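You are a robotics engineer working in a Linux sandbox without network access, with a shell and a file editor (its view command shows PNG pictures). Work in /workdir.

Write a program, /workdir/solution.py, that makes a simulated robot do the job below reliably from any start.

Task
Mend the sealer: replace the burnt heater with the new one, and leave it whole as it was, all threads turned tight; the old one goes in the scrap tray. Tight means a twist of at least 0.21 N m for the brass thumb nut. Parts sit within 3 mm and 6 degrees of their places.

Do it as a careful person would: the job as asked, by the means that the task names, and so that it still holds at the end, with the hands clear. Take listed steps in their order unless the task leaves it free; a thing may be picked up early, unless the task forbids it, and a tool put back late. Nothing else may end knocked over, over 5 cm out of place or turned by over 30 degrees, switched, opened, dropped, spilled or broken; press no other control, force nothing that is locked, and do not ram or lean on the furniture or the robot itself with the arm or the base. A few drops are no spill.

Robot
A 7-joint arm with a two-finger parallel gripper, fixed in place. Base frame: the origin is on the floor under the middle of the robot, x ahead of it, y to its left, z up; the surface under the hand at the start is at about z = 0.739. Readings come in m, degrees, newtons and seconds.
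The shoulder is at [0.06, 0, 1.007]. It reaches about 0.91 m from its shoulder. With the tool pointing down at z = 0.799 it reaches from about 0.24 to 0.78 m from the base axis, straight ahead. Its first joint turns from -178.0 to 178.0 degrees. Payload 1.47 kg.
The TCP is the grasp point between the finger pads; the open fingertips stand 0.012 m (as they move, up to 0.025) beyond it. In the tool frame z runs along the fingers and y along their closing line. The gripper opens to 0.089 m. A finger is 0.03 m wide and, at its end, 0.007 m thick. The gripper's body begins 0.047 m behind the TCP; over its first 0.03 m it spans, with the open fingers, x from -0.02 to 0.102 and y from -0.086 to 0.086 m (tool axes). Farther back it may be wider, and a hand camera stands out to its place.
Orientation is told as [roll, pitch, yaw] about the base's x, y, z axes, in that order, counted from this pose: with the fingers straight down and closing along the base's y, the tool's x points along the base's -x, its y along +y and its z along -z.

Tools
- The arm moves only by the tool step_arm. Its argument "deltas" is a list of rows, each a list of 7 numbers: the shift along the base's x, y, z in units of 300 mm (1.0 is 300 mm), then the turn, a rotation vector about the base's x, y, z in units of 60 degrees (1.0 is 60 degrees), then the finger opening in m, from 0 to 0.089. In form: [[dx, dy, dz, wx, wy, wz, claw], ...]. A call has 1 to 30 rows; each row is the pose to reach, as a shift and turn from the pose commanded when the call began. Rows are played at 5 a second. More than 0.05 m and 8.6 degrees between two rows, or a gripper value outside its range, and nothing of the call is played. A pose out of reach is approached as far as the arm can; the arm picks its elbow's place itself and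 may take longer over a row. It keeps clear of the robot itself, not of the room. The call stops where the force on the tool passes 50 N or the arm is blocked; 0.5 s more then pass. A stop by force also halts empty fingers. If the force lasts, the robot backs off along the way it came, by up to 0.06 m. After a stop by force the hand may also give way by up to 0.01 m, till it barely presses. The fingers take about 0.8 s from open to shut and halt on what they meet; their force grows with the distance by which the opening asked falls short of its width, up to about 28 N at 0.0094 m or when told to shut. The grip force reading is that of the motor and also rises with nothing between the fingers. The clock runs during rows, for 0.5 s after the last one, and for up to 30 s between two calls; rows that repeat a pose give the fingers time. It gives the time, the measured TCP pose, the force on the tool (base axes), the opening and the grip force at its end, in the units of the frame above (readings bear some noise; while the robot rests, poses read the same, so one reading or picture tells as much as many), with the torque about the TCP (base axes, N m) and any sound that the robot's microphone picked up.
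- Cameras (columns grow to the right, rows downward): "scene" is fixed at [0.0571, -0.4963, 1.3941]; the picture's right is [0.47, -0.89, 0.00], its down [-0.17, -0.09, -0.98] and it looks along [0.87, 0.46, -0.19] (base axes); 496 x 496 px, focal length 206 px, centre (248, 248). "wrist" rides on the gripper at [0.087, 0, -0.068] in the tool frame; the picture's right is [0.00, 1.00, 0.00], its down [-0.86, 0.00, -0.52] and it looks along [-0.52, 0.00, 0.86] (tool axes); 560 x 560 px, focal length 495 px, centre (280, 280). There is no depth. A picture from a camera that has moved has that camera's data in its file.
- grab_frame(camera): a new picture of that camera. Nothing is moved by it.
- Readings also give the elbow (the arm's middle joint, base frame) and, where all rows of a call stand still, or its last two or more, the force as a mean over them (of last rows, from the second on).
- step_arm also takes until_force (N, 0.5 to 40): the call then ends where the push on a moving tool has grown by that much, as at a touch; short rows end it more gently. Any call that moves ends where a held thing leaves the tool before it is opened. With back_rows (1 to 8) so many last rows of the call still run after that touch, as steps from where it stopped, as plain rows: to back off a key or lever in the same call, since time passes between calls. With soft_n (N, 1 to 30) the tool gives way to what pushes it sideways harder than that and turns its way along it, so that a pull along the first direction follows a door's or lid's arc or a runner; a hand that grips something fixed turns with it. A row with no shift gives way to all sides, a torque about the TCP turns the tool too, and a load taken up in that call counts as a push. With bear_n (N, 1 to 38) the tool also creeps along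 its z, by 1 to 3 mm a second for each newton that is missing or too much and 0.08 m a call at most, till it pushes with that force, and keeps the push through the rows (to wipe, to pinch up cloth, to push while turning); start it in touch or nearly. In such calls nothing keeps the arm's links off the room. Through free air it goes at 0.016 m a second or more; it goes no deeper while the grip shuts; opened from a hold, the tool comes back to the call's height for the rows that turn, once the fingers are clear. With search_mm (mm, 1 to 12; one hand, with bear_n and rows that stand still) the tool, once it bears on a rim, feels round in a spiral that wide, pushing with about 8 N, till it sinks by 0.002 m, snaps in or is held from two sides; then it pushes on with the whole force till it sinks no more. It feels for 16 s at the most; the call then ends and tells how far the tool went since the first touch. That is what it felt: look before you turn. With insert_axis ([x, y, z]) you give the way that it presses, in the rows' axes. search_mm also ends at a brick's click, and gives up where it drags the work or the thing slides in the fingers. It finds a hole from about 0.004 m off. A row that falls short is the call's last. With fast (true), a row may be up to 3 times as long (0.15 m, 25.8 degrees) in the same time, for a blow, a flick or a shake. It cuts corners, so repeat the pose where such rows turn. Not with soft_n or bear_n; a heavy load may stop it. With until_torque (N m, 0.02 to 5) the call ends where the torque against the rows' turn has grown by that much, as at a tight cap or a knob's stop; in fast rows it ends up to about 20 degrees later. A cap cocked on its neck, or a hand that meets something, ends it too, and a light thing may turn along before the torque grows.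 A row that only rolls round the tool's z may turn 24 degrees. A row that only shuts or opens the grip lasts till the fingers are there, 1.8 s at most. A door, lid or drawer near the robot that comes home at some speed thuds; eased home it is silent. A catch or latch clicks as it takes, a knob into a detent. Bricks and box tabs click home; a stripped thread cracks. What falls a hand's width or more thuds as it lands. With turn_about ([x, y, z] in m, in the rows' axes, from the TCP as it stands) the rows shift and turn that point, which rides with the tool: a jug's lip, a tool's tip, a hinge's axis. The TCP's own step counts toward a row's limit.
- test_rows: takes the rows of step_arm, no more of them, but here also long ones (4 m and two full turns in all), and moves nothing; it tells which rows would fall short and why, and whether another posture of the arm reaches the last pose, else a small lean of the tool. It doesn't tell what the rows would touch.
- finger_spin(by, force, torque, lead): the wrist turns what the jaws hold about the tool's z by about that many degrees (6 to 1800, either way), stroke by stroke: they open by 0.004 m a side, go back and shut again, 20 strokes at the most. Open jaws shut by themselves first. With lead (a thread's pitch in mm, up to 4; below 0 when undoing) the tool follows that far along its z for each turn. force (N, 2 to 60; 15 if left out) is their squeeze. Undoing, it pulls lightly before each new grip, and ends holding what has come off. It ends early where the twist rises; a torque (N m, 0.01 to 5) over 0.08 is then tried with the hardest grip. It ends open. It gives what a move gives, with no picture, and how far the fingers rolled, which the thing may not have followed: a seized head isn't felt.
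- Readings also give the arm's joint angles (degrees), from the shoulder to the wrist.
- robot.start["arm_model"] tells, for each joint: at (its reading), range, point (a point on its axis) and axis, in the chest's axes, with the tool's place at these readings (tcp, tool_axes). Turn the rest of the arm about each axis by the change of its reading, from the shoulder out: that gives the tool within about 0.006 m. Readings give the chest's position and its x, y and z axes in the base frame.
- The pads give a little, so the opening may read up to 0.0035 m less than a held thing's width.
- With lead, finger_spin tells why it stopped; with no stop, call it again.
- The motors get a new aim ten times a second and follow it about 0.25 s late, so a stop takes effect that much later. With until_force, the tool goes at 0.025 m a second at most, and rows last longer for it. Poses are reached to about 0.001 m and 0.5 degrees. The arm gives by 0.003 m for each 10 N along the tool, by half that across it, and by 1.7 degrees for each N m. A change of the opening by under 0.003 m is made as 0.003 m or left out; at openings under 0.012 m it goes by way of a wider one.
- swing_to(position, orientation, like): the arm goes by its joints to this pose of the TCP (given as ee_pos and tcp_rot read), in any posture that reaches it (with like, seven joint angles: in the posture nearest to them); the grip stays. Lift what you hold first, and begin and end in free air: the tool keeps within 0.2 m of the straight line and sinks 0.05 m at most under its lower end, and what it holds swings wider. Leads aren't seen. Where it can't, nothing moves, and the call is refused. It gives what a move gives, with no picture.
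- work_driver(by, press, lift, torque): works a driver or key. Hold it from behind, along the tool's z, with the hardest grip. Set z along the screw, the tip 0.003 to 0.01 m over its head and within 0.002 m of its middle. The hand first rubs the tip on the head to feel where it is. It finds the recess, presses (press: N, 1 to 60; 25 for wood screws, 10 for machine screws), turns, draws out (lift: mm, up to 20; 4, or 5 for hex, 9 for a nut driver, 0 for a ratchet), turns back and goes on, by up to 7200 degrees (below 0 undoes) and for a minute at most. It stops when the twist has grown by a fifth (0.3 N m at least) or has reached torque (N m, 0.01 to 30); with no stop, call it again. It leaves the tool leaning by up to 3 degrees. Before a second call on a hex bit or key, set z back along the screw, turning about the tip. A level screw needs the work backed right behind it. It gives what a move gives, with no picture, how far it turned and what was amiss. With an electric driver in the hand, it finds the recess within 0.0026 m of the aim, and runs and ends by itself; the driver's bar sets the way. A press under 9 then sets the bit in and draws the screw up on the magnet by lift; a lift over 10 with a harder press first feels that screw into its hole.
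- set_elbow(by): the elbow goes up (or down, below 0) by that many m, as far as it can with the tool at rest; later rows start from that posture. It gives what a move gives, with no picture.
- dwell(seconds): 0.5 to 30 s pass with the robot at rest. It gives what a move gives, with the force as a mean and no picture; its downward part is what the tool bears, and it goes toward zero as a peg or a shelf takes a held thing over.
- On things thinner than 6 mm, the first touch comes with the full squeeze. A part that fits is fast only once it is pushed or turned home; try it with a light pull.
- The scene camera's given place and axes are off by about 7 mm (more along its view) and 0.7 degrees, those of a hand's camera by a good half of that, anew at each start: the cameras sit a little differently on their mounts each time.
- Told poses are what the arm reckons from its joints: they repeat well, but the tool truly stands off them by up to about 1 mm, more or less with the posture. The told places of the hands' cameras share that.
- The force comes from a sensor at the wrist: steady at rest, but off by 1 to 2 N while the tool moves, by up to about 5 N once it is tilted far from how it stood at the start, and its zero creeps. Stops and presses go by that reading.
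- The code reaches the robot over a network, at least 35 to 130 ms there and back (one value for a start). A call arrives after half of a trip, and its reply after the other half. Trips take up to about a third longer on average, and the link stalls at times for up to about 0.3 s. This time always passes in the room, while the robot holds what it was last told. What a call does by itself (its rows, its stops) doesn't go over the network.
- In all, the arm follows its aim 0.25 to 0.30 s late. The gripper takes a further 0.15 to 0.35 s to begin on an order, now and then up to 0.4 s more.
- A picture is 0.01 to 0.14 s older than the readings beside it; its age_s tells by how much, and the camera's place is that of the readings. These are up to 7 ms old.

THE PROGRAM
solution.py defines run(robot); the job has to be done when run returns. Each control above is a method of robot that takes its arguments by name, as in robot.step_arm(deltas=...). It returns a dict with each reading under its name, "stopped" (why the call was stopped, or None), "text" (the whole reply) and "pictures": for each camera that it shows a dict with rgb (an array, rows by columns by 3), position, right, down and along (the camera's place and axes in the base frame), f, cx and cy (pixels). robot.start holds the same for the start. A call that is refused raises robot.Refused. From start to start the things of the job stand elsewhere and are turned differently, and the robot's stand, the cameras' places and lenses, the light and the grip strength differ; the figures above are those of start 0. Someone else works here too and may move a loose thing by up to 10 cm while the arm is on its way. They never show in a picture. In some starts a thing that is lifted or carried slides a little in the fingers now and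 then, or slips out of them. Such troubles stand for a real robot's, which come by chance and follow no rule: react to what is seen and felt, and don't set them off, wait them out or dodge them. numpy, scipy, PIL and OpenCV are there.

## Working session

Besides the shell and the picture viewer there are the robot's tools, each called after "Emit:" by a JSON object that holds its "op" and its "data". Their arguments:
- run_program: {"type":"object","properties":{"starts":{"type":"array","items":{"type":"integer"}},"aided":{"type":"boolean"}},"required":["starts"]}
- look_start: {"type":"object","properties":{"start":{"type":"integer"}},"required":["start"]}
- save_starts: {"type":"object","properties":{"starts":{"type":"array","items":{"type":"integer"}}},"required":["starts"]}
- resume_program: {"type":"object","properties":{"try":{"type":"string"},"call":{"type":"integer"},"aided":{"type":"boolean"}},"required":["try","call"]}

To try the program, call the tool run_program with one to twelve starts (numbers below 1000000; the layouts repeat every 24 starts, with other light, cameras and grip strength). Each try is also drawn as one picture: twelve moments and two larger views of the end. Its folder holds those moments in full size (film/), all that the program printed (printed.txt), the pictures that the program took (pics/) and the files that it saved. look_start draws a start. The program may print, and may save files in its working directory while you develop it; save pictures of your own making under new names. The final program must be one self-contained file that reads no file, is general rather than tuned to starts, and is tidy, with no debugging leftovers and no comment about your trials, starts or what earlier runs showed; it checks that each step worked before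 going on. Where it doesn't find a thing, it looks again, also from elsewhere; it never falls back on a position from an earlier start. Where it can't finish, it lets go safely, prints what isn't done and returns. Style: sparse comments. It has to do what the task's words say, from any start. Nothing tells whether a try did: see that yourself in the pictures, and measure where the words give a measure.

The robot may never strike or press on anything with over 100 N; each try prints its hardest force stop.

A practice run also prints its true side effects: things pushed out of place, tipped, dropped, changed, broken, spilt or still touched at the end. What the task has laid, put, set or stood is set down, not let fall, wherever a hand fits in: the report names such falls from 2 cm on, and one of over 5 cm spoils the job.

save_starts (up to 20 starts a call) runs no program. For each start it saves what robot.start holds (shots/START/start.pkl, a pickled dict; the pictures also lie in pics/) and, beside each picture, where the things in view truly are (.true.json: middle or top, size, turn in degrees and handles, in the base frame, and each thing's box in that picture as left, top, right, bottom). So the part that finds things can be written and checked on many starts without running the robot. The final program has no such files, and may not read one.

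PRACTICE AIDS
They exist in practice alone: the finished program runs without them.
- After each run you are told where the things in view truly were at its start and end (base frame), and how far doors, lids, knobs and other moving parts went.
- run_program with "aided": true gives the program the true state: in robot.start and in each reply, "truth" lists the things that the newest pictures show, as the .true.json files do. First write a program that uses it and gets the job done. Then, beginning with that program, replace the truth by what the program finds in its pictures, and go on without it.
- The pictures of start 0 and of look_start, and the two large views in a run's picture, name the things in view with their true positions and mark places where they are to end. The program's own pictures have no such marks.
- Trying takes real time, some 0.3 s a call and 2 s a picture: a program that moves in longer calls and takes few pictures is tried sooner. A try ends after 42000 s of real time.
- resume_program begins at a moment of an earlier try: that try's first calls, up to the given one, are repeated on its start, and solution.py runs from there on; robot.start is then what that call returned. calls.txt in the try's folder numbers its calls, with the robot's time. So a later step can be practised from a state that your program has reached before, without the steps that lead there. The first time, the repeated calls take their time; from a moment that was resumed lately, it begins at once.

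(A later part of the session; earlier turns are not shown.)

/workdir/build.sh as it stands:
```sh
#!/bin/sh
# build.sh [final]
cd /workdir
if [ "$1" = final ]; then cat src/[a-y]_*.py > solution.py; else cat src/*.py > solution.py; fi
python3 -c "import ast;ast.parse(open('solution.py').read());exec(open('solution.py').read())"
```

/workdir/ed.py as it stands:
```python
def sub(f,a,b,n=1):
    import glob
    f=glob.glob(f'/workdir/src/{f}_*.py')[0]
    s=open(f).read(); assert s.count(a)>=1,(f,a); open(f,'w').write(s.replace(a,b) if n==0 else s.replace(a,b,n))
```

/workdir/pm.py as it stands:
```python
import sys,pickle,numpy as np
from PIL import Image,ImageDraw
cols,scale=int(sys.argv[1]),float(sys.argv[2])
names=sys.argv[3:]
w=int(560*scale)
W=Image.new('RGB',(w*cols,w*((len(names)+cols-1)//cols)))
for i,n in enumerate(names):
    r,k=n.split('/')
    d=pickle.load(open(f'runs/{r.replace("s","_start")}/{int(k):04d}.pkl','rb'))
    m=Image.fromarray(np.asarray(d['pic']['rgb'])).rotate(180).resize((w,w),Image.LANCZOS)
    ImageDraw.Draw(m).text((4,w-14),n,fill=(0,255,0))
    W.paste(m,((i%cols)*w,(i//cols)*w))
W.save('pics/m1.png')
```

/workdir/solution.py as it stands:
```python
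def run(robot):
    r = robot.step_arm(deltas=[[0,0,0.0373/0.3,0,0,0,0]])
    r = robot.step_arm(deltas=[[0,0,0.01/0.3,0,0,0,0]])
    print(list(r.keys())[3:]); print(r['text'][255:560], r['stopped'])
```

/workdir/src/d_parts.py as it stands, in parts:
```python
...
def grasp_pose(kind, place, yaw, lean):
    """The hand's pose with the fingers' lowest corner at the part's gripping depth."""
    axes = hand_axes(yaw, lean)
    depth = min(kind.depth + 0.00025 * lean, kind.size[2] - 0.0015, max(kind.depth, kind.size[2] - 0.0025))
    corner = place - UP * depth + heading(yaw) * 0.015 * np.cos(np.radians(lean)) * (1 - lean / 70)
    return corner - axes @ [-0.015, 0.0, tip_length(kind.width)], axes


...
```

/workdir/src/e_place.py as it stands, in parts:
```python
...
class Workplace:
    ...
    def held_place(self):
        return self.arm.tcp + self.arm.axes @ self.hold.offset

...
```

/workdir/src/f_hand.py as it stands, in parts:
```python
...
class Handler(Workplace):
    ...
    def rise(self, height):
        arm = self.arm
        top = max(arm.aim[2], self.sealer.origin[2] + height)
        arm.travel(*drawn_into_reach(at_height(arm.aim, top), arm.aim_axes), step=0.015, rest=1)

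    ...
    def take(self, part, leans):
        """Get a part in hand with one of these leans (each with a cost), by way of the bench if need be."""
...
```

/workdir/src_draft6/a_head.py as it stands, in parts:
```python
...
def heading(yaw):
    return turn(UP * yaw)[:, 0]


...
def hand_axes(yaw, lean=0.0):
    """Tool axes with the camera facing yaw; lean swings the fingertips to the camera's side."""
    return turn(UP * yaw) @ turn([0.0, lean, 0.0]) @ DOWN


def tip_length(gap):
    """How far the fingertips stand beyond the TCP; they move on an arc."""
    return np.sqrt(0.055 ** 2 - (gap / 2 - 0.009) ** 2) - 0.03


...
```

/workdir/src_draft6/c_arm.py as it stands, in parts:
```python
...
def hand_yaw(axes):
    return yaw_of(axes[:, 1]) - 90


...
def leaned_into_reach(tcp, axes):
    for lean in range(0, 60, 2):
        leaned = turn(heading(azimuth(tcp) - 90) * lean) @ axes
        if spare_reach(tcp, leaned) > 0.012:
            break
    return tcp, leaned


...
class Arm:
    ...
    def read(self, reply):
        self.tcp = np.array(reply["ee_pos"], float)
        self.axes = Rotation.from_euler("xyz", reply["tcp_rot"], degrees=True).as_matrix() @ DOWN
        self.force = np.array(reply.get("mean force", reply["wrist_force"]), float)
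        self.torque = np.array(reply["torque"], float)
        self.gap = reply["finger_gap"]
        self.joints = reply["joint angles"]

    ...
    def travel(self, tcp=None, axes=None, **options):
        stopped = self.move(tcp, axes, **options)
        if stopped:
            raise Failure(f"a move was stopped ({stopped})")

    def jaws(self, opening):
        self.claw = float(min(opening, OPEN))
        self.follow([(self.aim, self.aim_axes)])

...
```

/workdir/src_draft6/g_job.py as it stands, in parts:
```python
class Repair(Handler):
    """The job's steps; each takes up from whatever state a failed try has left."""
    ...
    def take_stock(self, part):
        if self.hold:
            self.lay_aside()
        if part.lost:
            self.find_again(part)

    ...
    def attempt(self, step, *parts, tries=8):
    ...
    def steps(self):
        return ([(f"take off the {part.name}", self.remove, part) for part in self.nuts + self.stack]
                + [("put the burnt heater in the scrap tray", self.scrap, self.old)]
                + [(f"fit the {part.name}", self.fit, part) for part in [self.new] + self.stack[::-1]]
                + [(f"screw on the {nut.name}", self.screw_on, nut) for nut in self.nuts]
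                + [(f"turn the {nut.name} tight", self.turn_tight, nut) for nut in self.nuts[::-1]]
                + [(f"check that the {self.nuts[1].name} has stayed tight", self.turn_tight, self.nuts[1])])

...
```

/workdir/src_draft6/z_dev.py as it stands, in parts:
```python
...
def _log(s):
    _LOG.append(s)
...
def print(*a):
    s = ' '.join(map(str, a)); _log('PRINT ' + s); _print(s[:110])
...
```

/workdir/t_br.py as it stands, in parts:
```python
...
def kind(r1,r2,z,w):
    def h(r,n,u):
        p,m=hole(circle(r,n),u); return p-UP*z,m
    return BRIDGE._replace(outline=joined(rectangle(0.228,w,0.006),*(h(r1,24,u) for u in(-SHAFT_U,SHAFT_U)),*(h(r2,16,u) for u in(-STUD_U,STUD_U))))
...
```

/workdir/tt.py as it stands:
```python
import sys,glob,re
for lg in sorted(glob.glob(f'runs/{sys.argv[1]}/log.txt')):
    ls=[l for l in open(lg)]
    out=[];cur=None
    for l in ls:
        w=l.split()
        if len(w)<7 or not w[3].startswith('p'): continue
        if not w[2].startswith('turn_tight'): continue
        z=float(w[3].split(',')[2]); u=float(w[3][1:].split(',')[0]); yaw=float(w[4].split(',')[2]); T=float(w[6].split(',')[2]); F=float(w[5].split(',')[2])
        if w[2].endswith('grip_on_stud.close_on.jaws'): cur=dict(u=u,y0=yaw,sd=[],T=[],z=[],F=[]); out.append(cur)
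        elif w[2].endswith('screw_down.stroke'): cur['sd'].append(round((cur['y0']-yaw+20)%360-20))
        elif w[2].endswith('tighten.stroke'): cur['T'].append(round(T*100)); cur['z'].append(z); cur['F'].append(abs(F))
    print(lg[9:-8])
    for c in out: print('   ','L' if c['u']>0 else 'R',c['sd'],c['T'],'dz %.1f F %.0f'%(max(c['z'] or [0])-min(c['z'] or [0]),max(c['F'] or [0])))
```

```bash
cd /workdir && python3 - <<'E'
from ed import sub
sub('c','''            if reply["stopped"] or short:
                self.aim, self.aim_axes = self.tcp, self.axes
                return''','''            if reply["stopped"] or short or "out of reach" in reply["text"]:
                self.aim, self.aim_axes = self.tcp, self.axes
            if reply["stopped"] or short:
                return''')
sub('e','''        arm.claw = 0.0
        arm.travel(sealer.at(0, 0, 0.185), axes)
        arm.travel(sealer.at(0, 0, BRIDGE_TOP + tip_length(0) + 0.014), step=0.02, rest=1)
''','''        above = leaned_into_reach(sealer.at(0, 0, 0.185), axes)
        arm.claw = 0.0
        arm.travel(*above)
        arm.travel(sealer.at(0, 0, BRIDGE_TOP + tip_length(0) + 0.014), axes, step=0.02, rest=1)
''')
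sub('e','''        arm.travel(sealer.at(0, 0, 0.185), axes)
        arm.claw = OPEN
        arm.travel(sealer.at(0, -0.06, 0.2))
''','''        arm.travel(*above)
        arm.claw = OPEN
        arm.travel(sealer.at(0, -0.06, 0.2), axes)
''')
E
./build.sh
```

```text
(no output)
```

Emit:
{"op": "run_program", "data": {"starts": [167,168,169,170,171,172,173,174,175,176,177,178]}}

```text
start 167: the program ran to its end; ended at 972 s after 533 calls; force stops 0; side effects: none; picture: runs/048_start167/film.png
truly, at the start (base frame, m): insulating washer middle [0.624, 0.236, 0.786], turned -58.0 degrees; insulating washer middle [0.661, 0.177, 0.786], turned -58.0 degrees; heater middle [0.53, 0.397, 0.752], turned -115.0 degrees; heater middle [0.661, 0.177, 0.802], turned -58.0 degrees; knurled fin wheel middle [0.624, 0.236, 0.826], turned -58.0 degrees; knurled fin wheel middle [0.661, 0.177, 0.826], turned -58.0 degrees; bronze wheel collar middle [0.661, 0.177, 0.846], turned -58.0 degrees; bearing bridge middle [0.643, 0.206, 0.858], turned -58.0 degrees; brass thumb nut middle [0.589, 0.291, 0.87], turned -58.0 degrees; brass thumb nut middle [0.696, 0.122, 0.87], turned -58.0 degrees; burnt heater middle [0.624, 0.236, 0.802], turned -58.0 degrees; scrap tray top [0.612, 0.612, 0.745], turned -58.0 degrees
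truly, at the end (base frame, m): knurled fin wheel middle [0.624, 0.236, 0.826], turned -58.0 degrees; knurled fin wheel middle [0.661, 0.177, 0.826], turned -58.0 degrees; bearing bridge middle [0.643, 0.206, 0.858], turned -58.0 degrees; brass thumb nut middle [0.589, 0.291, 0.87], turned -43.0 degrees; brass thumb nut middle [0.696, 0.122, 0.87], turned -36.0 degrees; burnt heater middle [0.612, 0.612, 0.756], turned 27.0 degrees; scrap tray top [0.612, 0.612, 0.745], turned -58.0 degrees
The sealer is mended.

start 168: the program ran to its end; ended at 967 s after 530 calls; force stops 0; side effects: none; picture: runs/048_start168/film.png
truly, at the start (base frame, m): insulating washer middle [0.682, -0.063, 0.777], turned -77.0 degrees; insulating washer middle [0.698, -0.13, 0.777], turned -77.0 degrees; heater middle [0.714, 0.131, 0.743], turned -47.0 degrees; heater middle [0.698, -0.13, 0.793], turned -77.0 degrees; knurled fin wheel middle [0.682, -0.063, 0.818], turned -77.0 degrees; knurled fin wheel middle [0.698, -0.13, 0.818], turned -77.0 degrees; bronze wheel collar middle [0.682, -0.063, 0.837], turned -77.0 degrees; bearing bridge middle [0.69, -0.096, 0.849], turned -77.0 degrees; brass thumb nut middle [0.667, 0.001, 0.862], turned -77.0 degrees; brass thumb nut middle [0.713, -0.194, 0.862], turned -77.0 degrees; burnt heater middle [0.682, -0.063, 0.793], turned -77.0 degrees; scrap tray top [0.793, 0.298, 0.736], turned -77.0 degrees
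truly, at the end (base frame, m): knurled fin wheel middle [0.682, -0.063, 0.818], turned -77.0 degrees; knurled fin wheel middle [0.698, -0.13, 0.818], turned -77.0 degrees; bearing bridge middle [0.691, -0.097, 0.849], turned -77.0 degrees; brass thumb nut middle [0.667, 0.001, 0.862], turned -54.0 degrees; brass thumb nut middle [0.713, -0.194, 0.862], turned -60.0 degrees; burnt heater middle [0.794, 0.298, 0.747], turned -12.0 degrees; scrap tray top [0.793, 0.298, 0.736], turned -77.0 degrees
The sealer is mended.

start 169: the program ran to its end; ended at 1038 s after 563 calls; force stops 0; side effects: none; picture: runs/048_start169/film.png
truly, at the start (base frame, m): insulating washer middle [0.44, -0.472, 0.781], turned -131.0 degrees; insulating washer middle [0.394, -0.524, 0.781], turned -131.0 degrees; heater middle [0.363, -0.384, 0.747], turned -130.0 degrees; heater middle [0.394, -0.524, 0.797], turned -131.0 degrees; knurled fin wheel middle [0.44, -0.472, 0.821], turned -131.0 degrees; knurled fin wheel middle [0.394, -0.524, 0.821], turned -131.0 degrees; bronze wheel collar middle [0.44, -0.472, 0.841], turned -131.0 degrees; bronze wheel collar middle [0.394, -0.524, 0.841], turned -131.0 degrees; bearing bridge middle [0.417, -0.498, 0.853], turned -131.0 degrees; brass thumb nut middle [0.483, -0.423, 0.865], turned -131.0 degrees; brass thumb nut middle [0.351, -0.573, 0.865], turned -131.0 degrees; burnt heater middle [0.44, -0.472, 0.797], turned -131.0 degrees; scrap tray top [0.798, -0.354, 0.74], turned -131.0 degrees
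truly, at the end (base frame, m): knurled fin wheel middle [0.44, -0.472, 0.821], turned -131.0 degrees; knurled fin wheel middle [0.394, -0.524, 0.821], turned -131.0 degrees; bearing bridge middle [0.417, -0.498, 0.853], turned -132.0 degrees; brass thumb nut middle [0.483, -0.423, 0.865], turned -110.0 degrees; brass thumb nut middle [0.351, -0.573, 0.865], turned -110.0 degrees; burnt heater middle [0.797, -0.353, 0.751], turned -12.0 degrees; scrap tray top [0.798, -0.354, 0.74], turned -131.0 degrees
Trying again: the left thumb nut was not gripped
Trying again: the left thumb nut left no room for the fingers
The sealer is mended.

start 170: the program ran to its end; ended at 992 s after 532 calls; force stops 0; side effects: none; picture: runs/048_start170/film.png
truly, at the start (base frame, m): insulating washer middle [0.592, 0.368, 0.789], turned -41.0 degrees; insulating washer middle [0.644, 0.323, 0.789], turned -41.0 degrees; heater middle [0.297, 0.494, 0.755], turned -172.0 degrees; heater middle [0.644, 0.323, 0.805], turned -41.0 degrees; knurled fin wheel middle [0.592, 0.368, 0.829], turned -41.0 degrees; knurled fin wheel middle [0.644, 0.323, 0.829], turned -41.0 degrees; bronze wheel collar middle [0.592, 0.368, 0.849], turned -41.0 degrees; bronze wheel collar middle [0.644, 0.323, 0.849], turned -41.0 degrees; bearing bridge middle [0.618, 0.346, 0.861], turned -41.0 degrees; brass thumb nut middle [0.542, 0.411, 0.873], turned -41.0 degrees; brass thumb nut middle [0.694, 0.281, 0.873], turned -41.0 degrees; burnt heater middle [0.592, 0.368, 0.805], turned -41.0 degrees; scrap tray top [0.469, 0.725, 0.748], turned -41.0 degrees
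truly, at the end (base frame, m): knurled fin wheel middle [0.592, 0.368, 0.829], turned -41.0 degrees; knurled fin wheel middle [0.644, 0.323, 0.829], turned -41.0 degrees; bearing bridge middle [0.618, 0.346, 0.861], turned -41.0 degrees; brass thumb nut middle [0.542, 0.411, 0.873], turned -21.0 degrees; brass thumb nut middle [0.694, 0.281, 0.873], turned -19.0 degrees; burnt heater middle [0.466, 0.719, 0.759], turned 59.0 degrees; scrap tray top [0.469, 0.725, 0.748], turned -41.0 degrees
Trying again: the collar was not gripped
The sealer is mended.

start 171: the program ran to its end; ended at 955 s after 526 calls; force stops 0; side effects: none; picture: runs/048_start171/film.png
truly, at the start (base frame, m): insulating washer middle [0.671, -0.126, 0.793], turned -89.0 degrees; insulating washer middle [0.672, -0.195, 0.793], turned -89.0 degrees; heater middle [0.607, 0.042, 0.759], turned 150.0 degrees; heater middle [0.672, -0.194, 0.809], turned -89.0 degrees; knurled fin wheel middle [0.671, -0.126, 0.834], turned -89.0 degrees; knurled fin wheel middle [0.672, -0.195, 0.834], turned -89.0 degrees; bearing bridge middle [0.671, -0.16, 0.865], turned -89.0 degrees; brass thumb nut middle [0.67, -0.06, 0.878], turned -89.0 degrees; brass thumb nut middle [0.672, -0.26, 0.878], turned -89.0 degrees; burnt heater middle [0.671, -0.125, 0.809], turned -89.0 degrees; scrap tray top [0.858, 0.202, 0.752], turned -89.0 degrees
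truly, at the end (base frame, m): insulating washer middle [0.671, -0.126, 0.793], turned -89.0 degrees; insulating washer middle [0.672, -0.195, 0.793], turned -89.0 degrees; heater middle [0.672, -0.126, 0.809], turned 165.0 degrees; heater middle [0.672, -0.194, 0.809], turned -89.0 degrees; knurled fin wheel middle [0.671, -0.125, 0.834], turned -90.0 degrees; knurled fin wheel middle [0.672, -0.195, 0.834], turned -89.0 degrees; bearing bridge middle [0.672, -0.16, 0.865], turned -89.0 degrees; brass thumb nut middle [0.67, -0.06, 0.878], turned -76.0 degrees; brass thumb nut middle [0.672, -0.26, 0.878], turned -68.0 degrees; burnt heater middle [0.858, 0.202, 0.763], turned 1.0 degrees; scrap tray top [0.858, 0.202, 0.752], turned -89.0 degrees
The sealer is mended.

start 172: the program ran to its end; ended at 988 s after 519 calls; force stops 0; side effects: none; picture: runs/048_start172/film.png
truly, at the start (base frame, m): insulating washer middle [0.646, -0.144, 0.782], turned -86.0 degrees; insulating washer middle [0.651, -0.213, 0.782], turned -86.0 degrees; heater middle [0.515, 0.101, 0.748], turned 56.0 degrees; heater middle [0.651, -0.213, 0.798], turned -86.0 degrees; knurled fin wheel middle [0.646, -0.144, 0.822], turned -86.0 degrees; knurled fin wheel middle [0.651, -0.213, 0.822], turned -86.0 degrees; bearing bridge middle [0.648, -0.179, 0.854], turned -86.0 degrees; brass thumb nut middle [0.641, -0.079, 0.866], turned -86.0 degrees; brass thumb nut middle [0.656, -0.278, 0.866], turned -86.0 degrees; burnt heater middle [0.646, -0.144, 0.798], turned -86.0 degrees; scrap tray top [0.81, 0.195, 0.741], turned -86.0 degrees
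truly, at the end (base frame, m): insulating washer middle [0.645, -0.144, 0.782], turned -86.0 degrees; insulating washer middle [0.651, -0.213, 0.782], turned -86.0 degrees; heater middle [0.645, -0.144, 0.798], turned 71.0 degrees; heater middle [0.651, -0.213, 0.798], turned -86.0 degrees; knurled fin wheel middle [0.645, -0.144, 0.822], turned -86.0 degrees; knurled fin wheel middle [0.651, -0.213, 0.822], turned -86.0 degrees; bearing bridge middle [0.648, -0.179, 0.854], turned -85.0 degrees; brass thumb nut middle [0.641, -0.079, 0.866], turned -64.0 degrees; brass thumb nut middle [0.656, -0.278, 0.866], turned -68.0 degrees; burnt heater middle [0.811, 0.195, 0.752], turned 4.0 degrees; scrap tray top [0.81, 0.195, 0.741], turned -86.0 degrees
The sealer is mended.

start 173: the program ran to its end; ended at 1144 s after 560 calls; force stops 0; side effects: none; picture: runs/048_start173/film.png
truly, at the start (base frame, m): insulating washer middle [0.669, 0.274, 0.777], turned -45.0 degrees; insulating washer middle [0.718, 0.225, 0.777], turned -45.0 degrees; heater middle [0.563, 0.244, 0.743], turned -91.0 degrees; heater middle [0.718, 0.225, 0.793], turned -45.0 degrees; knurled fin wheel middle [0.669, 0.274, 0.818], turned -45.0 degrees; knurled fin wheel middle [0.718, 0.225, 0.818], turned -45.0 degrees; bronze wheel collar middle [0.669, 0.274, 0.837], turned -45.0 degrees; bronze wheel collar middle [0.718, 0.225, 0.837], turned -45.0 degrees; bearing bridge middle [0.694, 0.249, 0.849], turned -45.0 degrees; brass thumb nut middle [0.622, 0.32, 0.862], turned -45.0 degrees; brass thumb nut middle [0.765, 0.179, 0.862], turned -45.0 degrees; burnt heater middle [0.669, 0.274, 0.793], turned -45.0 degrees; scrap tray top [0.497, 0.409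, 0.736], turned -170.0 degrees; scrap tray middle [0.497, 0.409, 0.747], turned -170.0 degrees
truly, at the end (base frame, m): knurled fin wheel middle [0.669, 0.274, 0.818], turned -45.0 degrees; knurled fin wheel middle [0.718, 0.225, 0.818], turned -45.0 degrees; bearing bridge middle [0.693, 0.249, 0.849], turned -45.0 degrees; brass thumb nut middle [0.622, 0.32, 0.862], turned -23.0 degrees; brass thumb nut middle [0.765, 0.179, 0.862], turned 20.0 degrees; burnt heater middle [0.498, 0.409, 0.747], turned -50.0 degrees; scrap tray top [0.497, 0.409, 0.736], turned -170.0 degrees
The sealer is mended.

start 174: the program ran to its end; ended at 1053 s after 541 calls; force stops 0; side effects: none; picture: runs/048_start174/film.png
truly, at the start (base frame, m): insulating washer middle [0.65, -0.224, 0.777], turned -91.0 degrees; insulating washer middle [0.649, -0.293, 0.777], turned -91.0 degrees; heater middle [0.712, -0.06, 0.743], turned -22.0 degrees; heater middle [0.649, -0.293, 0.793], turned -91.0 degrees; knurled fin wheel middle [0.65, -0.224, 0.818], turned -91.0 degrees; knurled fin wheel middle [0.649, -0.293, 0.818], turned -91.0 degrees; bronze wheel collar middle [0.649, -0.293, 0.837], turned -91.0 degrees; bearing bridge middle [0.649, -0.258, 0.849], turned -91.0 degrees; brass thumb nut middle [0.651, -0.158, 0.862], turned -91.0 degrees; brass thumb nut middle [0.648, -0.358, 0.862], turned -91.0 degrees; burnt heater middle [0.65, -0.224, 0.793], turned -91.0 degrees; scrap tray top [0.844, 0.099, 0.736], turned -91.0 degrees
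truly, at the end (base frame, m): insulating washer middle [0.649, -0.224, 0.777], turned -91.0 degrees; insulating washer middle [0.649, -0.293, 0.777], turned -91.0 degrees; heater middle [0.65, -0.223, 0.793], turned -37.0 degrees; heater middle [0.649, -0.293, 0.793], turned -91.0 degrees; knurled fin wheel middle [0.65, -0.224, 0.818], turned -92.0 degrees; knurled fin wheel middle [0.649, -0.293, 0.818], turned -91.0 degrees; bronze wheel collar middle [0.649, -0.293, 0.837], turned -91.0 degrees; bearing bridge middle [0.65, -0.258, 0.849], turned -91.0 degrees; brass thumb nut middle [0.651, -0.158, 0.862], turned -68.0 degrees; brass thumb nut middle [0.648, -0.358, 0.862], turned 110.0 degrees; burnt heater middle [0.844, 0.1, 0.747], turned -13.0 degrees; scrap tray top [0.844, 0.099, 0.736], turned -91.0 degrees
Trying again: a move was stopped (stopped in row 5: the held thing left the tool; the commanded pose is now th
The sealer is mended.

start 175: the program ran to its end; ended at 979 s after 522 calls; force stops 0; side effects: none; picture: runs/048_start175/film.png
truly, at the start (base frame, m): insulating washer middle [0.664, 0.225, 0.793], turned -54.0 degrees; insulating washer middle [0.705, 0.169, 0.793], turned -54.0 degrees; heater middle [0.503, 0.439, 0.759], turned 42.0 degrees; heater middle [0.705, 0.169, 0.809], turned -54.0 degrees; knurled fin wheel middle [0.664, 0.225, 0.834], turned -54.0 degrees; knurled fin wheel middle [0.705, 0.169, 0.834], turned -54.0 degrees; bronze wheel collar middle [0.664, 0.225, 0.853], turned -54.0 degrees; bronze wheel collar middle [0.705, 0.169, 0.853], turned -54.0 degrees; bearing bridge middle [0.685, 0.197, 0.865], turned -54.0 degrees; brass thumb nut middle [0.626, 0.278, 0.878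], turned -54.0 degrees; brass thumb nut middle [0.744, 0.116, 0.878], turned -54.0 degrees; burnt heater middle [0.664, 0.225, 0.809], turned -54.0 degrees; scrap tray top [0.625, 0.6, 0.752], turned -54.0 degrees
truly, at the end (base frame, m): knurled fin wheel middle [0.664, 0.225, 0.834], turned -54.0 degrees; knurled fin wheel middle [0.705, 0.169, 0.834], turned -54.0 degrees; bearing bridge middle [0.685, 0.197, 0.865], turned -54.0 degrees; brass thumb nut middle [0.626, 0.278, 0.878], turned -30.0 degrees; brass thumb nut middle [0.744, 0.116, 0.878], turned -35.0 degrees; burnt heater middle [0.626, 0.6, 0.763], turned 52.0 degrees; scrap tray top [0.625, 0.6, 0.752], turned -54.0 degrees
The sealer is mended.

start 176: the program ran to its end; ended at 1037 s after 540 calls; force stops 0; side effects: none; picture: runs/048_start176/film.png
truly, at the start (base frame, m): heater middle [0.238, -0.472, 0.741], turned 96.0 degrees; knurled fin wheel middle [0.264, -0.597, 0.816], turned -143.0 degrees; knurled fin wheel middle [0.209, -0.639, 0.816], turned -143.0 degrees; bearing bridge middle [0.236, -0.618, 0.847], turned -143.0 degrees; brass thumb nut middle [0.316, -0.557, 0.86], turned -143.0 degrees; brass thumb nut middle [0.157, -0.679, 0.86], turned -143.0 degrees; scrap tray top [0.638, -0.551, 0.734], turned -143.0 degrees
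truly, at the end (base frame, m): knurled fin wheel middle [0.264, -0.597, 0.816], turned -143.0 degrees; knurled fin wheel middle [0.209, -0.639, 0.816], turned -143.0 degrees; bearing bridge middle [0.236, -0.618, 0.847], turned -143.0 degrees; brass thumb nut middle [0.316, -0.557, 0.86], turned -122.0 degrees; brass thumb nut middle [0.157, -0.679, 0.86], turned -125.0 degrees; burnt heater middle [0.638, -0.55, 0.745], turned -62.0 degrees; scrap tray top [0.638, -0.551, 0.734], turned -143.0 degrees
Trying again: the bridge left no room for the fingers
The sealer is mended.

start 177: the program ran to its end; ended at 1246 s after 603 calls; force stops 0; side effects: none; picture: runs/048_start177/film.png
truly, at the start (base frame, m): insulating washer middle [0.452, -0.517, 0.794], turned -125.0 degrees; insulating washer middle [0.412, -0.573, 0.794], turned -125.0 degrees; heater middle [0.543, -0.339, 0.76], turned -94.0 degrees; heater middle [0.412, -0.573, 0.81], turned -125.0 degrees; knurled fin wheel middle [0.452, -0.517, 0.834], turned -125.0 degrees; knurled fin wheel middle [0.412, -0.573, 0.834], turned -125.0 degrees; bronze wheel collar middle [0.452, -0.517, 0.854], turned -125.0 degrees; bronze wheel collar middle [0.412, -0.573, 0.854], turned -125.0 degrees; bearing bridge middle [0.432, -0.545, 0.866], turned -125.0 degrees; brass thumb nut middle [0.49, -0.464, 0.878], turned -125.0 degrees; brass thumb nut middle [0.374, -0.627, 0.878], turned -125.0 degrees; burnt heater middle [0.452, -0.517, 0.81], turned -125.0 degrees; scrap tray top [0.795, -0.361, 0.753], turned -125.0 degrees
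truly, at the end (base frame, m): knurled fin wheel middle [0.452, -0.517, 0.834], turned -125.0 degrees; knurled fin wheel middle [0.412, -0.573, 0.834], turned -125.0 degrees; bearing bridge middle [0.432, -0.545, 0.866], turned -125.0 degrees; brass thumb nut middle [0.49, -0.464, 0.878], turned 152.0 degrees; brass thumb nut middle [0.374, -0.627, 0.878], turned -106.0 degrees; burnt heater middle [0.793, -0.359, 0.764], turned -36.0 degrees; scrap tray top [0.795, -0.361, 0.753], turned -125.0 degrees
Trying again: the burnt heater slid in the fingers
Trying again: the left thumb nut was not gripped
The sealer is mended.

start 178: the program ran to its end; ended at 1013 s after 556 calls; force stops 0; side effects: none; picture: runs/048_start178/film.png
truly, at the start (base frame, m): insulating washer middle [0.661, 0.167, 0.777], turned -58.0 degrees; insulating washer middle [0.698, 0.109, 0.777], turned -58.0 degrees; heater middle [0.553, 0.339, 0.743], turned 62.0 degrees; heater middle [0.698, 0.109, 0.793], turned -58.0 degrees; knurled fin wheel middle [0.661, 0.167, 0.817], turned -58.0 degrees; knurled fin wheel middle [0.698, 0.109, 0.817], turned -58.0 degrees; bronze wheel collar middle [0.661, 0.167, 0.837], turned -58.0 degrees; bronze wheel collar middle [0.698, 0.109, 0.837], turned -58.0 degrees; bearing bridge middle [0.679, 0.138, 0.849], turned -58.0 degrees; brass thumb nut middle [0.626, 0.222, 0.861], turned -58.0 degrees; brass thumb nut middle [0.733, 0.053, 0.861], turned -58.0 degrees; burnt heater middle [0.661, 0.167, 0.793], turned -58.0 degrees; scrap tray top [0.647, 0.544, 0.736], turned -58.0 degrees
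truly, at the end (base frame, m): knurled fin wheel middle [0.661, 0.167, 0.817], turned -58.0 degrees; knurled fin wheel middle [0.698, 0.109, 0.817], turned -58.0 degrees; bearing bridge middle [0.679, 0.138, 0.849], turned -58.0 degrees; brass thumb nut middle [0.626, 0.222, 0.861], turned -35.0 degrees; brass thumb nut middle [0.733, 0.053, 0.861], turned -41.0 degrees; burnt heater middle [0.647, 0.543, 0.747], turned 32.0 degrees; scrap tray top [0.647, 0.544, 0.736], turned -58.0 degrees
Trying again: a move was stopped (stopped in row 3: the held thing left the tool; the commanded pose is now th
Trying again: a move was stopped (stopped in row 3: the held thing left the tool; the commanded pose is now th
The sealer is mended.
```

```bash
cd /workdir; python3 tt.py '048_*' | awk '/start/{print;next}{n=split($0,a,"dz"); split(a[2],b," "); if (b[1]>0.9||b[3]>5) print}' | tr '\n' ' ' | cut -c1-1500; echo; grep -B9 "PRINT.*no room" runs/048_start169/log.txt runs/048_start176/log.txt -h | sed 's/ q-\?[0-9][-0-9,]*//' | cut -c1-150; grep -v FIND runs/048_start177/log.txt | awk '{print $3}' | cut -d. -f1-3 | uniq -c | tail -42 | tr '\n' ';' | tr -s ' '
```

```text
start167 start168 start169 start170 start171     R [42] [13, 12, 5, 7, 22, 31, 31, 40] dz 1.1 F 2 start172 start173 start174 start175 start176     L [48] [21, 24, 17, 28, 29, 25, 29, 25, 21, 17, 16, 12, 18, 23, 35, 37, 43] dz 1.2 F 4 start177 start178     R [1] [22, 17, 19, 13, 8, 9, 23, 30, 31, 38, 40] dz 1.1 F 4 

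   FIND 0.90 [-6.9 50.1 -3.2] y0.0 | 0.35 [142.8 -71.4  66.9] y0.0
329 t607 screw_on.take.pick_up.go_over p166.6,0.4,87.1 r0.1,0.1,-131.5 F1.1,-0.0,0.7 T-0.12,0.12,0.01 g88.8  
330 LOOK screw_on.take.pick_up.sight left thumb nut
   FIND 0.77 [0.1 0.5 0. ] y0.0
   FIND 0.28 [0.1 0.  0. ] y0.0
331 t609 screw_on.take.pick_up.reach_down.travel p167.0,0.3,52.0 r0.0,0.1,-131.5 F0.4,-0.1,0.6 T-0.07,0.06,0.00 g45.2  
332 t611 screw_on.take.pick_up.reach_down p166.6,0.8,40.6 r0.2,-0.2,-131.6 F0.4,-0.3,0.9 T-0.10,0.07,0.01 g45.2  stopped in row 6: the force on the to
333 t612 back_off p166.7,0.8,40.6 r0.2,-0.2,-131.6 F0.6,-0.2,0.7 T-0.11,0.08,0.00 g45.2  
334 t614 back_off p166.8,0.5,177.6 r0.3,-0.1,-131.5 F0.3,-0.1,0.5 T-0.05,0.05,0.00 g45.2  
PRINT Trying again: the left thumb nut left no room for the fingers
--
302 LOOK fit.check_seated collar
   FIND 0.71 [-0.1  0.7  0. ] y0.0
303 t583 fit.take.pick_up.go_over p0.3,-220.6,86.2 r0.3,0.1,37.1 F0.1,-0.1,-0.1 T-0.03,-0.03,-0.01 g88.8  
304 LOOK fit.take.pick_up.sight bridge
   FIND 0.80 [0.3 0.1 0. ] y37.3
305 t585 fit.take.pick_up.reach_down.travel p0.1,-220.8,51.1 r0.1,-0.3,37.1 F-0.0,0.2,0.2 T0.02,0.00,0.00 g43.9  
306 t587 fit.take.pick_up.reach_down p-0.5,-220.4,33.4 r0.2,-0.2,37.1 F-0.6,0.1,1.2 T0.09,-0.03,0.00 g43.9  stopped in row 7: the force on the tool ch
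307 t588 back_off p-0.4,-220.3,33.5 r0.2,-0.2,37.1 F-0.8,-0.1,0.7 T0.04,-0.07,0.01 g43.9  
308 t591 back_off p0.1,-220.8,178.0 r0.1,-0.2,37.1 F-0.3,0.2,-0.4 T0.02,-0.05,0.01 g43.9  
PRINT Trying again: the bridge left no room for the fingers
 4 screw_on.screw_down.regrip; 2 screw_on.screw_down.stroke; 4 screw_on.screw_down.regrip; 2 screw_on.screw_down.stroke; 4 screw_on.screw_down.regrip; 1 screw_on.screw_down.stroke; 1 screw_on.let_go.jaws; 1 screw_on.check_seated.rise; 1 screw_on.check_seated.jaws; 1 screw_on.check_seated; 1 turn_tight.grip_on_stud.go_over; 2 turn_tight.grip_on_stud.reach_down; 1 turn_tight.grip_on_stud.close_on; 1 turn_tight.screw_down.stroke; 3 turn_tight.tighten.regrip; 8 turn_tight.tighten.stroke; 1 turn_tight.let_go.jaws; 1 turn_tight.check_seated.rise; 1 turn_tight.check_seated.jaws; 1 turn_tight.check_seated; 1 turn_tight.grip_on_stud.go_over; 2 turn_tight.grip_on_stud.reach_down; 1 turn_tight.grip_on_stud.close_on; 1 turn_tight.screw_down.stroke; 3 turn_tight.tighten.regrip; 9 turn_tight.tighten.stroke; 1 turn_tight.let_go.jaws; 1 turn_tight.check_seated.rise; 1 turn_tight.check_seated.jaws; 1 turn_tight.check_seated; 1 turn_tight.grip_on_stud.go_over; 2 turn_tight.grip_on_stud.reach_down; 1 turn_tight.grip_on_stud.close_on; 1 turn_tight.screw_down.stroke; 3 turn_tight.tighten.regrip; 10 turn_tight.tighten.stroke; 1 turn_tight.let_go.jaws; 1 turn_tight.check_seated.rise; 1 turn_tight.check_seated.jaws; 1 turn_tight.check_seated; 1 sealer; 2 withdraw.stand_clear;
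```

```bash
cd /workdir && grep -E "LOOK.*pick_up.sight bridge|TRUTH" runs/041_start2/log.txt | cut -c1-100 | head -14
```

```text
201 LOOK drop.get.take.pick_up.sight bridge
205 LOOK drop.get.take.pick_up.sight bridge
TRUTH fell bridge [([19.0, -137.0, 6.0], 0)]
216 LOOK get.take.pick_up.sight bridge
220 LOOK get.take.pick_up.sight bridge
TRUTH held bridge [([19.0, -137.0, 37.0], 0)]
230 LOOK drop.get.take.pick_up.sight bridge
234 LOOK drop.get.take.pick_up.sight bridge
TRUTH fell bridge [([21.0, -314.0, 6.0], 180)]
245 LOOK get.take.pick_up.sight bridge
249 LOOK get.take.pick_up.sight bridge
TRUTH held bridge [([21.0, -314.0, 36.0], 180)]
259 LOOK drop.get.take.pick_up.sight bridge
263 LOOK drop.get.take.pick_up.sight bridge
```

```bash
cd /workdir && python3 pm.py 2 0.9 041s2/201 041s2/259
```

```text
(no output)
```

View /workdir/pics/m1.png

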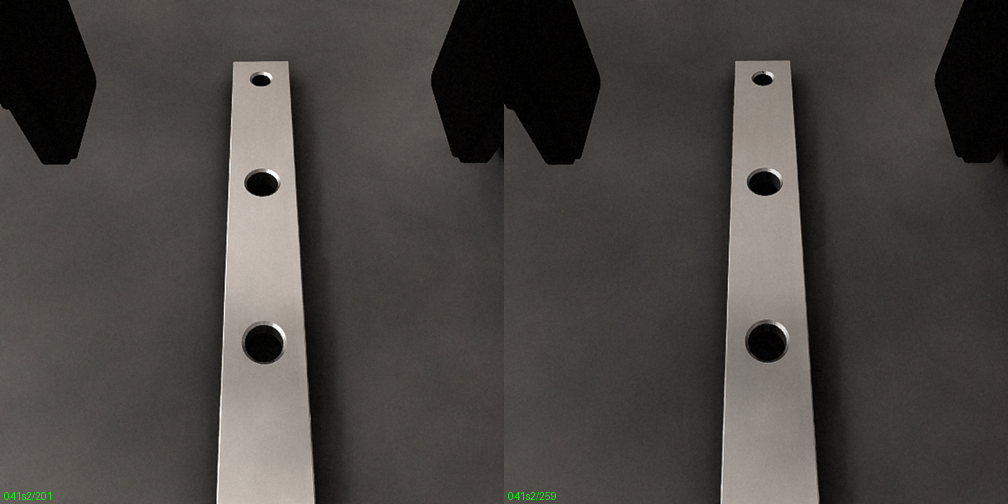

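```bash
cd /workdir && cat harness/drop2.py
```

```text
# ---- harness: let parts fall over the sealer during the job ----
_TN={'left thumb nut':'brass thumb nut','right thumb nut':'brass thumb nut','bridge':'bearing bridge','collar':'bronze wheel collar','wheel':'knurled fin wheel','burnt heater':'burnt heater','new heater':'heater'}
_go = Workplace.go_over
_H = dict(rng=None, done=set())
def _go_over(job, tcp, axes):
    arm, S = job.arm, job.sealer
    if job.hold and sys._getframe(1).f_code.co_name in ('set_down', 'slide_on'):
        if _H['rng'] is None: _H['rng'] = np.random.default_rng(int(abs(S.origin[0]) * 1e6) + SEED)
        rng = _H['rng']; M = np.array([heading(S.yaw + 90), heading(S.yaw), UP])
        part = job.held; key = (part.name, sys._getframe(1).f_code.co_name)
        pts = [arm.aim + (tcp - arm.aim) * t for t in np.linspace(0, 1, 60)]
        pts = [p for p in pts if abs((M @ (p - S.origin))[0]) < .15 and abs((M @ (p - S.origin))[1]) < .065 and np.linalg.norm((p - part.seat)[:2]) > .01]
        if pts and key not in _H['done']:
            _H['done'].add(key)
            if rng.random() < CHANCE:
                p = at_height(pts[rng.integers(len(pts))], S.origin[2] + (.196 if part.kind is WHEEL else .186))
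                _go(job, *drawn_into_reach(p, arm.aim_axes))
                arm.jaws(arm.gap + .012); arm.robot.dwell(seconds=2); arm.jaws(0.0)
                ts = []
                for cam in ('scene', 'wrist'):
                    ts += [t for t in arm.robot.grab_frame(camera=cam).get('truth') or [] if t['name'] == _TN[part.name]]
                ts = {(*np.round(M @ (t['centre'] - S.origin) * 1000).astype(int).tolist(), t['tilt']) for t in ts if np.linalg.norm((t['centre'] - S.at(-SHAFT_U))[:2]) > .004 and not any(is_near(t['centre'], [o.place], .005) for o in job.nuts if o is not part)}
                print(f'DROP {part.name} {key[1]} at {np.round(M @ (p - S.origin) * 1000)[:2]} -> {ts}')
                raise Failure('-')
    _go(job, tcp, axes)
Workplace.go_over = _go_over
```

```bash
cd /workdir && cat > harness/drop3.py <<'E'

# ---- harness: let the wheel fall at a steep tilt, then get it back ----
def _truth(job, tag):
    S = job.sealer; M = np.array([heading(S.yaw + 90), heading(S.yaw), UP])
    for cam in ('scene', 'wrist'):
        r = job.arm.robot.grab_frame(camera=cam)
        ts = [t for t in r.get('truth') or [] if t['name'] == 'knurled fin wheel' and t['centre'][2] < S.origin[2] + 0.065]
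        if ts: break
    s = str([(*np.round(M @ (t['centre'] - S.origin) * 1000).astype(int).tolist()[:2], t['tilt']) for t in ts])
    _log(f'TRUTH {tag} ' + s)
    return s
def _run(robot):
    job = Repair(robot); arm = job.arm
    job.attempt(job.prepare, tries=3)
    rng = np.random.default_rng(int(abs(job.sealer.origin[0]) * 1e6) + SEED)
    out = []; part = job.stack[2]
    def get(part):
        job.take_stock(part); job.take(part, {0: 0.0})
    def drop(part):
        job.take_stock(part); job.take(part, {48: 0.0})
        job.rise(rng.uniform(0.07, 0.12))
        arm.travel(arm.aim, hand_axes(hand_yaw(arm.aim_axes), -rng.uniform(40, 55)), rest=1)
        part.place, part.lost, job.hold = job.held_place(), True, None
        arm.jaws(0.08); robot.dwell(seconds=3); job.rise(0.15)
    for step in job.steps()[:5]:
        job.attempt(*step[1:])
    for _ in range(5):
        try:
            job.attempt(drop, part, tries=3)
            out.append(_truth(job, 'fell'))
            job.attempt(get, part, tries=3)
            out[-1] += _truth(job, 'held')
            job.attempt(job.remove, part)
        except Failure as e:
            out.append(str(e)); break
    _print(*out)
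E
./build.sh; cat harness/drop3.py >> solution.py; echo "SEED=0" >> solution.py
```

```text
(no output)
```

Emit:
{"op": "run_program", "data": {"starts": [1,4,8,14], "aided": true}}

```text
start 1: the program ran to its end; ended at 519 s after 267 calls; force stops 0; side effects: none; picture: runs/049_start1/film.png
truly, at the start (base frame, m): insulating washer middle [0.654, -0.172, 0.794], turned -86.0 degrees; insulating washer middle [0.658, -0.241, 0.794], turned -86.0 degrees; heater middle [0.537, -0.164, 0.76], turned -85.0 degrees; heater middle [0.658, -0.241, 0.81], turned -86.0 degrees; knurled fin wheel middle [0.654, -0.172, 0.835], turned -86.0 degrees; knurled fin wheel middle [0.658, -0.241, 0.835], turned -86.0 degrees; bearing bridge middle [0.656, -0.207, 0.866], turned -86.0 degrees; brass thumb nut middle [0.65, -0.107, 0.879], turned -86.0 degrees; brass thumb nut middle [0.662, -0.307, 0.879], turned -86.0 degrees; burnt heater middle [0.654, -0.172, 0.81], turned -86.0 degrees; scrap tray top [0.824, 0.164, 0.753], turned -86.0 degrees
truly, at the end (base frame, m): insulating washer middle [0.654, -0.172, 0.794], turned -86.0 degrees; insulating washer middle [0.658, -0.241, 0.794], turned -86.0 degrees; heater middle [0.537, -0.164, 0.76], turned -85.0 degrees; heater middle [0.658, -0.241, 0.81], turned -86.0 degrees; knurled fin wheel middle [0.538, 0.065, 0.763], turned -87.0 degrees; knurled fin wheel middle [0.658, -0.241, 0.835], turned -86.0 degrees; bronze wheel collar middle [0.526, -0.054, 0.755], turned -86.0 degrees; bronze wheel collar middle [0.658, -0.241, 0.854], turned -86.0 degrees; bearing bridge middle [0.436, -0.22, 0.754], turned -87.0 degrees; brass thumb nut middle [0.642, 0.013, 0.757], turned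 -41.0 degrees; brass thumb nut middle [0.546, -0.373, 0.757], turned -46.0 degrees; burnt heater middle [0.654, -0.172, 0.81], turned -86.0 degrees; scrap tray top [0.824, 0.164, 0.753], turned -86.0 degrees; scrap tray middle [0.824, 0.164, 0.764], turned -86.0 degrees
Trying again: the wheel left no room for the fingers
Trying again: the wheel left no room for the fingers
the wheel left no room for the fingers

start 4: the program ran to its end; ended at 509 s after 267 calls; force stops 0; side effects: none; picture: runs/049_start4/film.png
truly, at the start (base frame, m): insulating washer middle [0.646, -0.144, 0.777], turned -86.0 degrees; insulating washer middle [0.651, -0.213, 0.777], turned -86.0 degrees; heater middle [0.515, 0.101, 0.743], turned 56.0 degrees; heater middle [0.651, -0.213, 0.793], turned -86.0 degrees; knurled fin wheel middle [0.646, -0.144, 0.817], turned -86.0 degrees; knurled fin wheel middle [0.651, -0.213, 0.817], turned -86.0 degrees; bronze wheel collar middle [0.651, -0.213, 0.837], turned -86.0 degrees; bearing bridge middle [0.648, -0.179, 0.849], turned -86.0 degrees; brass thumb nut middle [0.641, -0.079, 0.861], turned -86.0 degrees; brass thumb nut middle [0.656, -0.278, 0.861], turned -86.0 degrees; burnt heater middle [0.646, -0.144, 0.793], turned -86.0 degrees; scrap tray top [0.81, 0.195, 0.736], turned -86.0 degrees
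truly, at the end (base frame, m): heater middle [0.515, 0.101, 0.743], turned 56.0 degrees; knurled fin wheel middle [0.623, 0.16, 0.745], turned -86.0 degrees; bronze wheel collar middle [0.434, 0.006, 0.738], turned -86.0 degrees; bearing bridge middle [0.487, -0.171, 0.737], turned -86.0 degrees; brass thumb nut middle [0.632, 0.04, 0.74], turned -41.0 degrees; burnt heater middle [0.645, -0.144, 0.793], turned -86.0 degrees; scrap tray middle [0.81, 0.195, 0.747], turned -86.0 degrees
Trying again: the wheel left no room for the fingers
Trying again: the wheel left no room for the fingers
the wheel left no room for the fingers

start 8: the program ran to its end; ended at 511 s after 267 calls; force stops 0; side effects: none; picture: runs/049_start8/film.png
truly, at the start (base frame, m): insulating washer middle [0.264, -0.597, 0.783], turned -143.0 degrees; heater middle [0.238, -0.472, 0.749], turned 96.0 degrees; knurled fin wheel middle [0.264, -0.597, 0.824], turned -143.0 degrees; knurled fin wheel middle [0.209, -0.639, 0.824], turned -143.0 degrees; bronze wheel collar middle [0.264, -0.597, 0.843], turned -143.0 degrees; bearing bridge middle [0.236, -0.618, 0.855], turned -143.0 degrees; brass thumb nut middle [0.316, -0.557, 0.868], turned -143.0 degrees; brass thumb nut middle [0.157, -0.679, 0.868], turned -143.0 degrees; burnt heater middle [0.264, -0.597, 0.799], turned -143.0 degrees; scrap tray top [0.638, -0.551, 0.742], turned -143.0 degrees
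truly, at the end (base frame, m): heater middle [0.238, -0.472, 0.749], turned 96.0 degrees; knurled fin wheel middle [0.465, -0.392, 0.752], turned -143.0 degrees; knurled fin wheel middle [0.209, -0.639, 0.824], turned -143.0 degrees; bronze wheel collar middle [0.335, -0.417, 0.744], turned -143.0 degrees; bronze wheel collar middle [0.209, -0.639, 0.843], turned -143.0 degrees; bearing bridge middle [0.083, -0.483, 0.743], turned -143.0 degrees; brass thumb nut middle [0.412, -0.485, 0.746], turned -96.0 degrees; brass thumb nut middle [0.036, -0.62, 0.746], turned -101.0 degrees; burnt heater middle [0.264, -0.597, 0.799], turned -143.0 degrees; scrap tray top [0.638, -0.551, 0.742], turned -143.0 degrees; scrap tray middle [0.638, -0.551, 0.753], turned -143.0 degrees; leaflet middle [0.419, -0.825, 0.871], turned -145.0 degrees
Trying again: the wheel left no room for the fingers
Trying again: the wheel left no room for the fingers
the wheel left no room for the fingers

start 14: the program ran to its end; ended at 603 s after 296 calls; force stops 0; side effects: none; picture: runs/049_start14/film.png
truly, at the start (base frame, m): insulating washer middle [0.713, 0.122, 0.783], turned -55.0 degrees; insulating washer middle [0.753, 0.065, 0.783], turned -55.0 degrees; heater middle [0.635, -0.001, 0.749], turned 98.0 degrees; heater middle [0.753, 0.065, 0.799], turned -55.0 degrees; knurled fin wheel middle [0.713, 0.122, 0.824], turned -55.0 degrees; knurled fin wheel middle [0.753, 0.065, 0.824], turned -55.0 degrees; bronze wheel collar middle [0.713, 0.122, 0.843], turned -55.0 degrees; bronze wheel collar middle [0.753, 0.065, 0.843], turned -55.0 degrees; bearing bridge middle [0.733, 0.093, 0.855], turned -55.0 degrees; brass thumb nut middle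 [0.676, 0.175, 0.868], turned -55.0 degrees; brass thumb nut middle [0.79, 0.011, 0.868], turned -55.0 degrees; burnt heater middle [0.713, 0.122, 0.799], turned -55.0 degrees; scrap tray top [0.551, 0.288, 0.742], turned 83.0 degrees
truly, at the end (base frame, m): heater middle [0.635, -0.001, 0.749], turned 98.0 degrees; knurled fin wheel middle [0.402, 0.252, 0.752], turned -55.0 degrees; knurled fin wheel middle [0.753, 0.065, 0.824], turned -55.0 degrees; bronze wheel collar middle [0.587, -0.082, 0.744], turned -55.0 degrees; bronze wheel collar middle [0.753, 0.065, 0.843], turned -55.0 degrees; bearing bridge middle [0.484, 0.065, 0.743], turned -55.0 degrees; brass thumb nut middle [0.538, 0.127, 0.746], turned -11.0 degrees; burnt heater middle [0.713, 0.122, 0.799], turned -55.0 degrees; scrap tray top [0.551, 0.288, 0.742], turned 83.0 degrees; scrap tray middle [0.551, 0.288, 0.753], turned 83.0 degrees
Trying again: the wheel left no room for the fingers
Trying again: the wheel left no room for the fingers
the wheel left no room for the fingers
```

```bash
cd /workdir && grep -h -B3 "PRINT.*no room" runs/049_start1/log.txt runs/049_start8/log.txt | grep "reach_down " | cut -c1-130; grep -h "lay_out" runs/049_start1/log.txt | cut -c1-150 | head -5; python3 - <<'E'
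import glob
exec(''.join(open(f).read() for f in sorted(glob.glob('src/[a-y]_*.py'))))
print(grasp_pose(WHEEL,np.array([0,0,.027]),0,48)[0])
E
```

```text
225 t426 drop.take.pick_up.reach_down p291.1,-100.0,38.4 r-0.1,48.0,93.4 F-0.6,-3.4,2.2 T0.25,-0.35,0.42 g51.9 q32,34,-5,109,-44,6
245 t471 drop.take.pick_up.reach_down p291.3,-98.8,38.3 r0.0,47.8,93.2 F-0.2,-3.7,3.1 T0.29,-0.35,0.41 g51.9 q32,34,-5,109,-44,68,
225 t417 drop.take.pick_up.reach_down p331.3,-39.7,39.3 r-0.2,47.9,37.7 F0.5,0.3,2.9 T0.10,0.08,0.02 g51.8 q-18,50,-12,84,-35,73,1
245 t462 drop.take.pick_up.reach_down p331.6,-39.9,39.0 r-0.1,48.0,35.9 F-0.1,0.2,0.7 T0.03,-0.01,0.08 g51.8 q-18,51,-13,83,-33,74
230 t440 drop.take_stock.find_again.locate.lay_out.feel_down.go_over p279.5,-100.8,88.4 r0.3,0.0,93.1 F-0.2,-0.4,0.5 T0.04,-0.05,0.00 g56.2 q23,13,-16
231 t444 drop.take_stock.find_again.locate.lay_out.feel_down p279.9,-100.6,38.4 r0.3,0.0,93.1 F-0.1,-0.1,0.0 T0.01,-0.01,0.00 g56.2 q24,20,-17,125,9,3
232 t446 drop.take_stock.find_again.locate.lay_out.close_on.jaws p279.9,-100.6,38.4 r0.2,0.0,93.1 F-0.2,-1.1,1.0 T0.03,-0.08,0.01 g35.9 q24,20,-17,125
233 t447 drop.take_stock.find_again.locate.lay_out.travel p279.6,-100.6,68.7 r0.2,0.0,93.1 F-0.1,-0.5,-3.5 T0.03,-0.07,-0.01 g35.9 q25,16,-18,124,7,41
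234 t449 drop.take_stock.find_again.locate.lay_out.lay_aside.set_down.go_over p279.3,-100.3,78.0 r0.2,0.0,93.1 F0.0,-0.4,-3.7 T0.01,-0.06,0.00 g35.9 q
[0.0111452  0.         0.02987937]
```

```bash
cd /workdir && python3 - <<'E'
from ed import sub
sub('d','''    depth = min(kind.depth + 0.00025 * lean, kind.size[2] - 0.0015, max(kind.depth, kind.size[2] - 0.0025))
''','''    height = WHEEL_HUB if kind is WHEEL else kind.size[2]
    depth = min(kind.depth + 0.00025 * lean, height - 0.0015, max(kind.depth, height - 0.0025))
''')
sub('d','TRAY_FLOOR = 0.004\n','TRAY_FLOOR, WHEEL_HUB = 0.004, 0.0145\n')
E
./build.sh; cat harness/drop3.py >> solution.py; echo "SEED=0" >> solution.py
```

```text
(no output)
```

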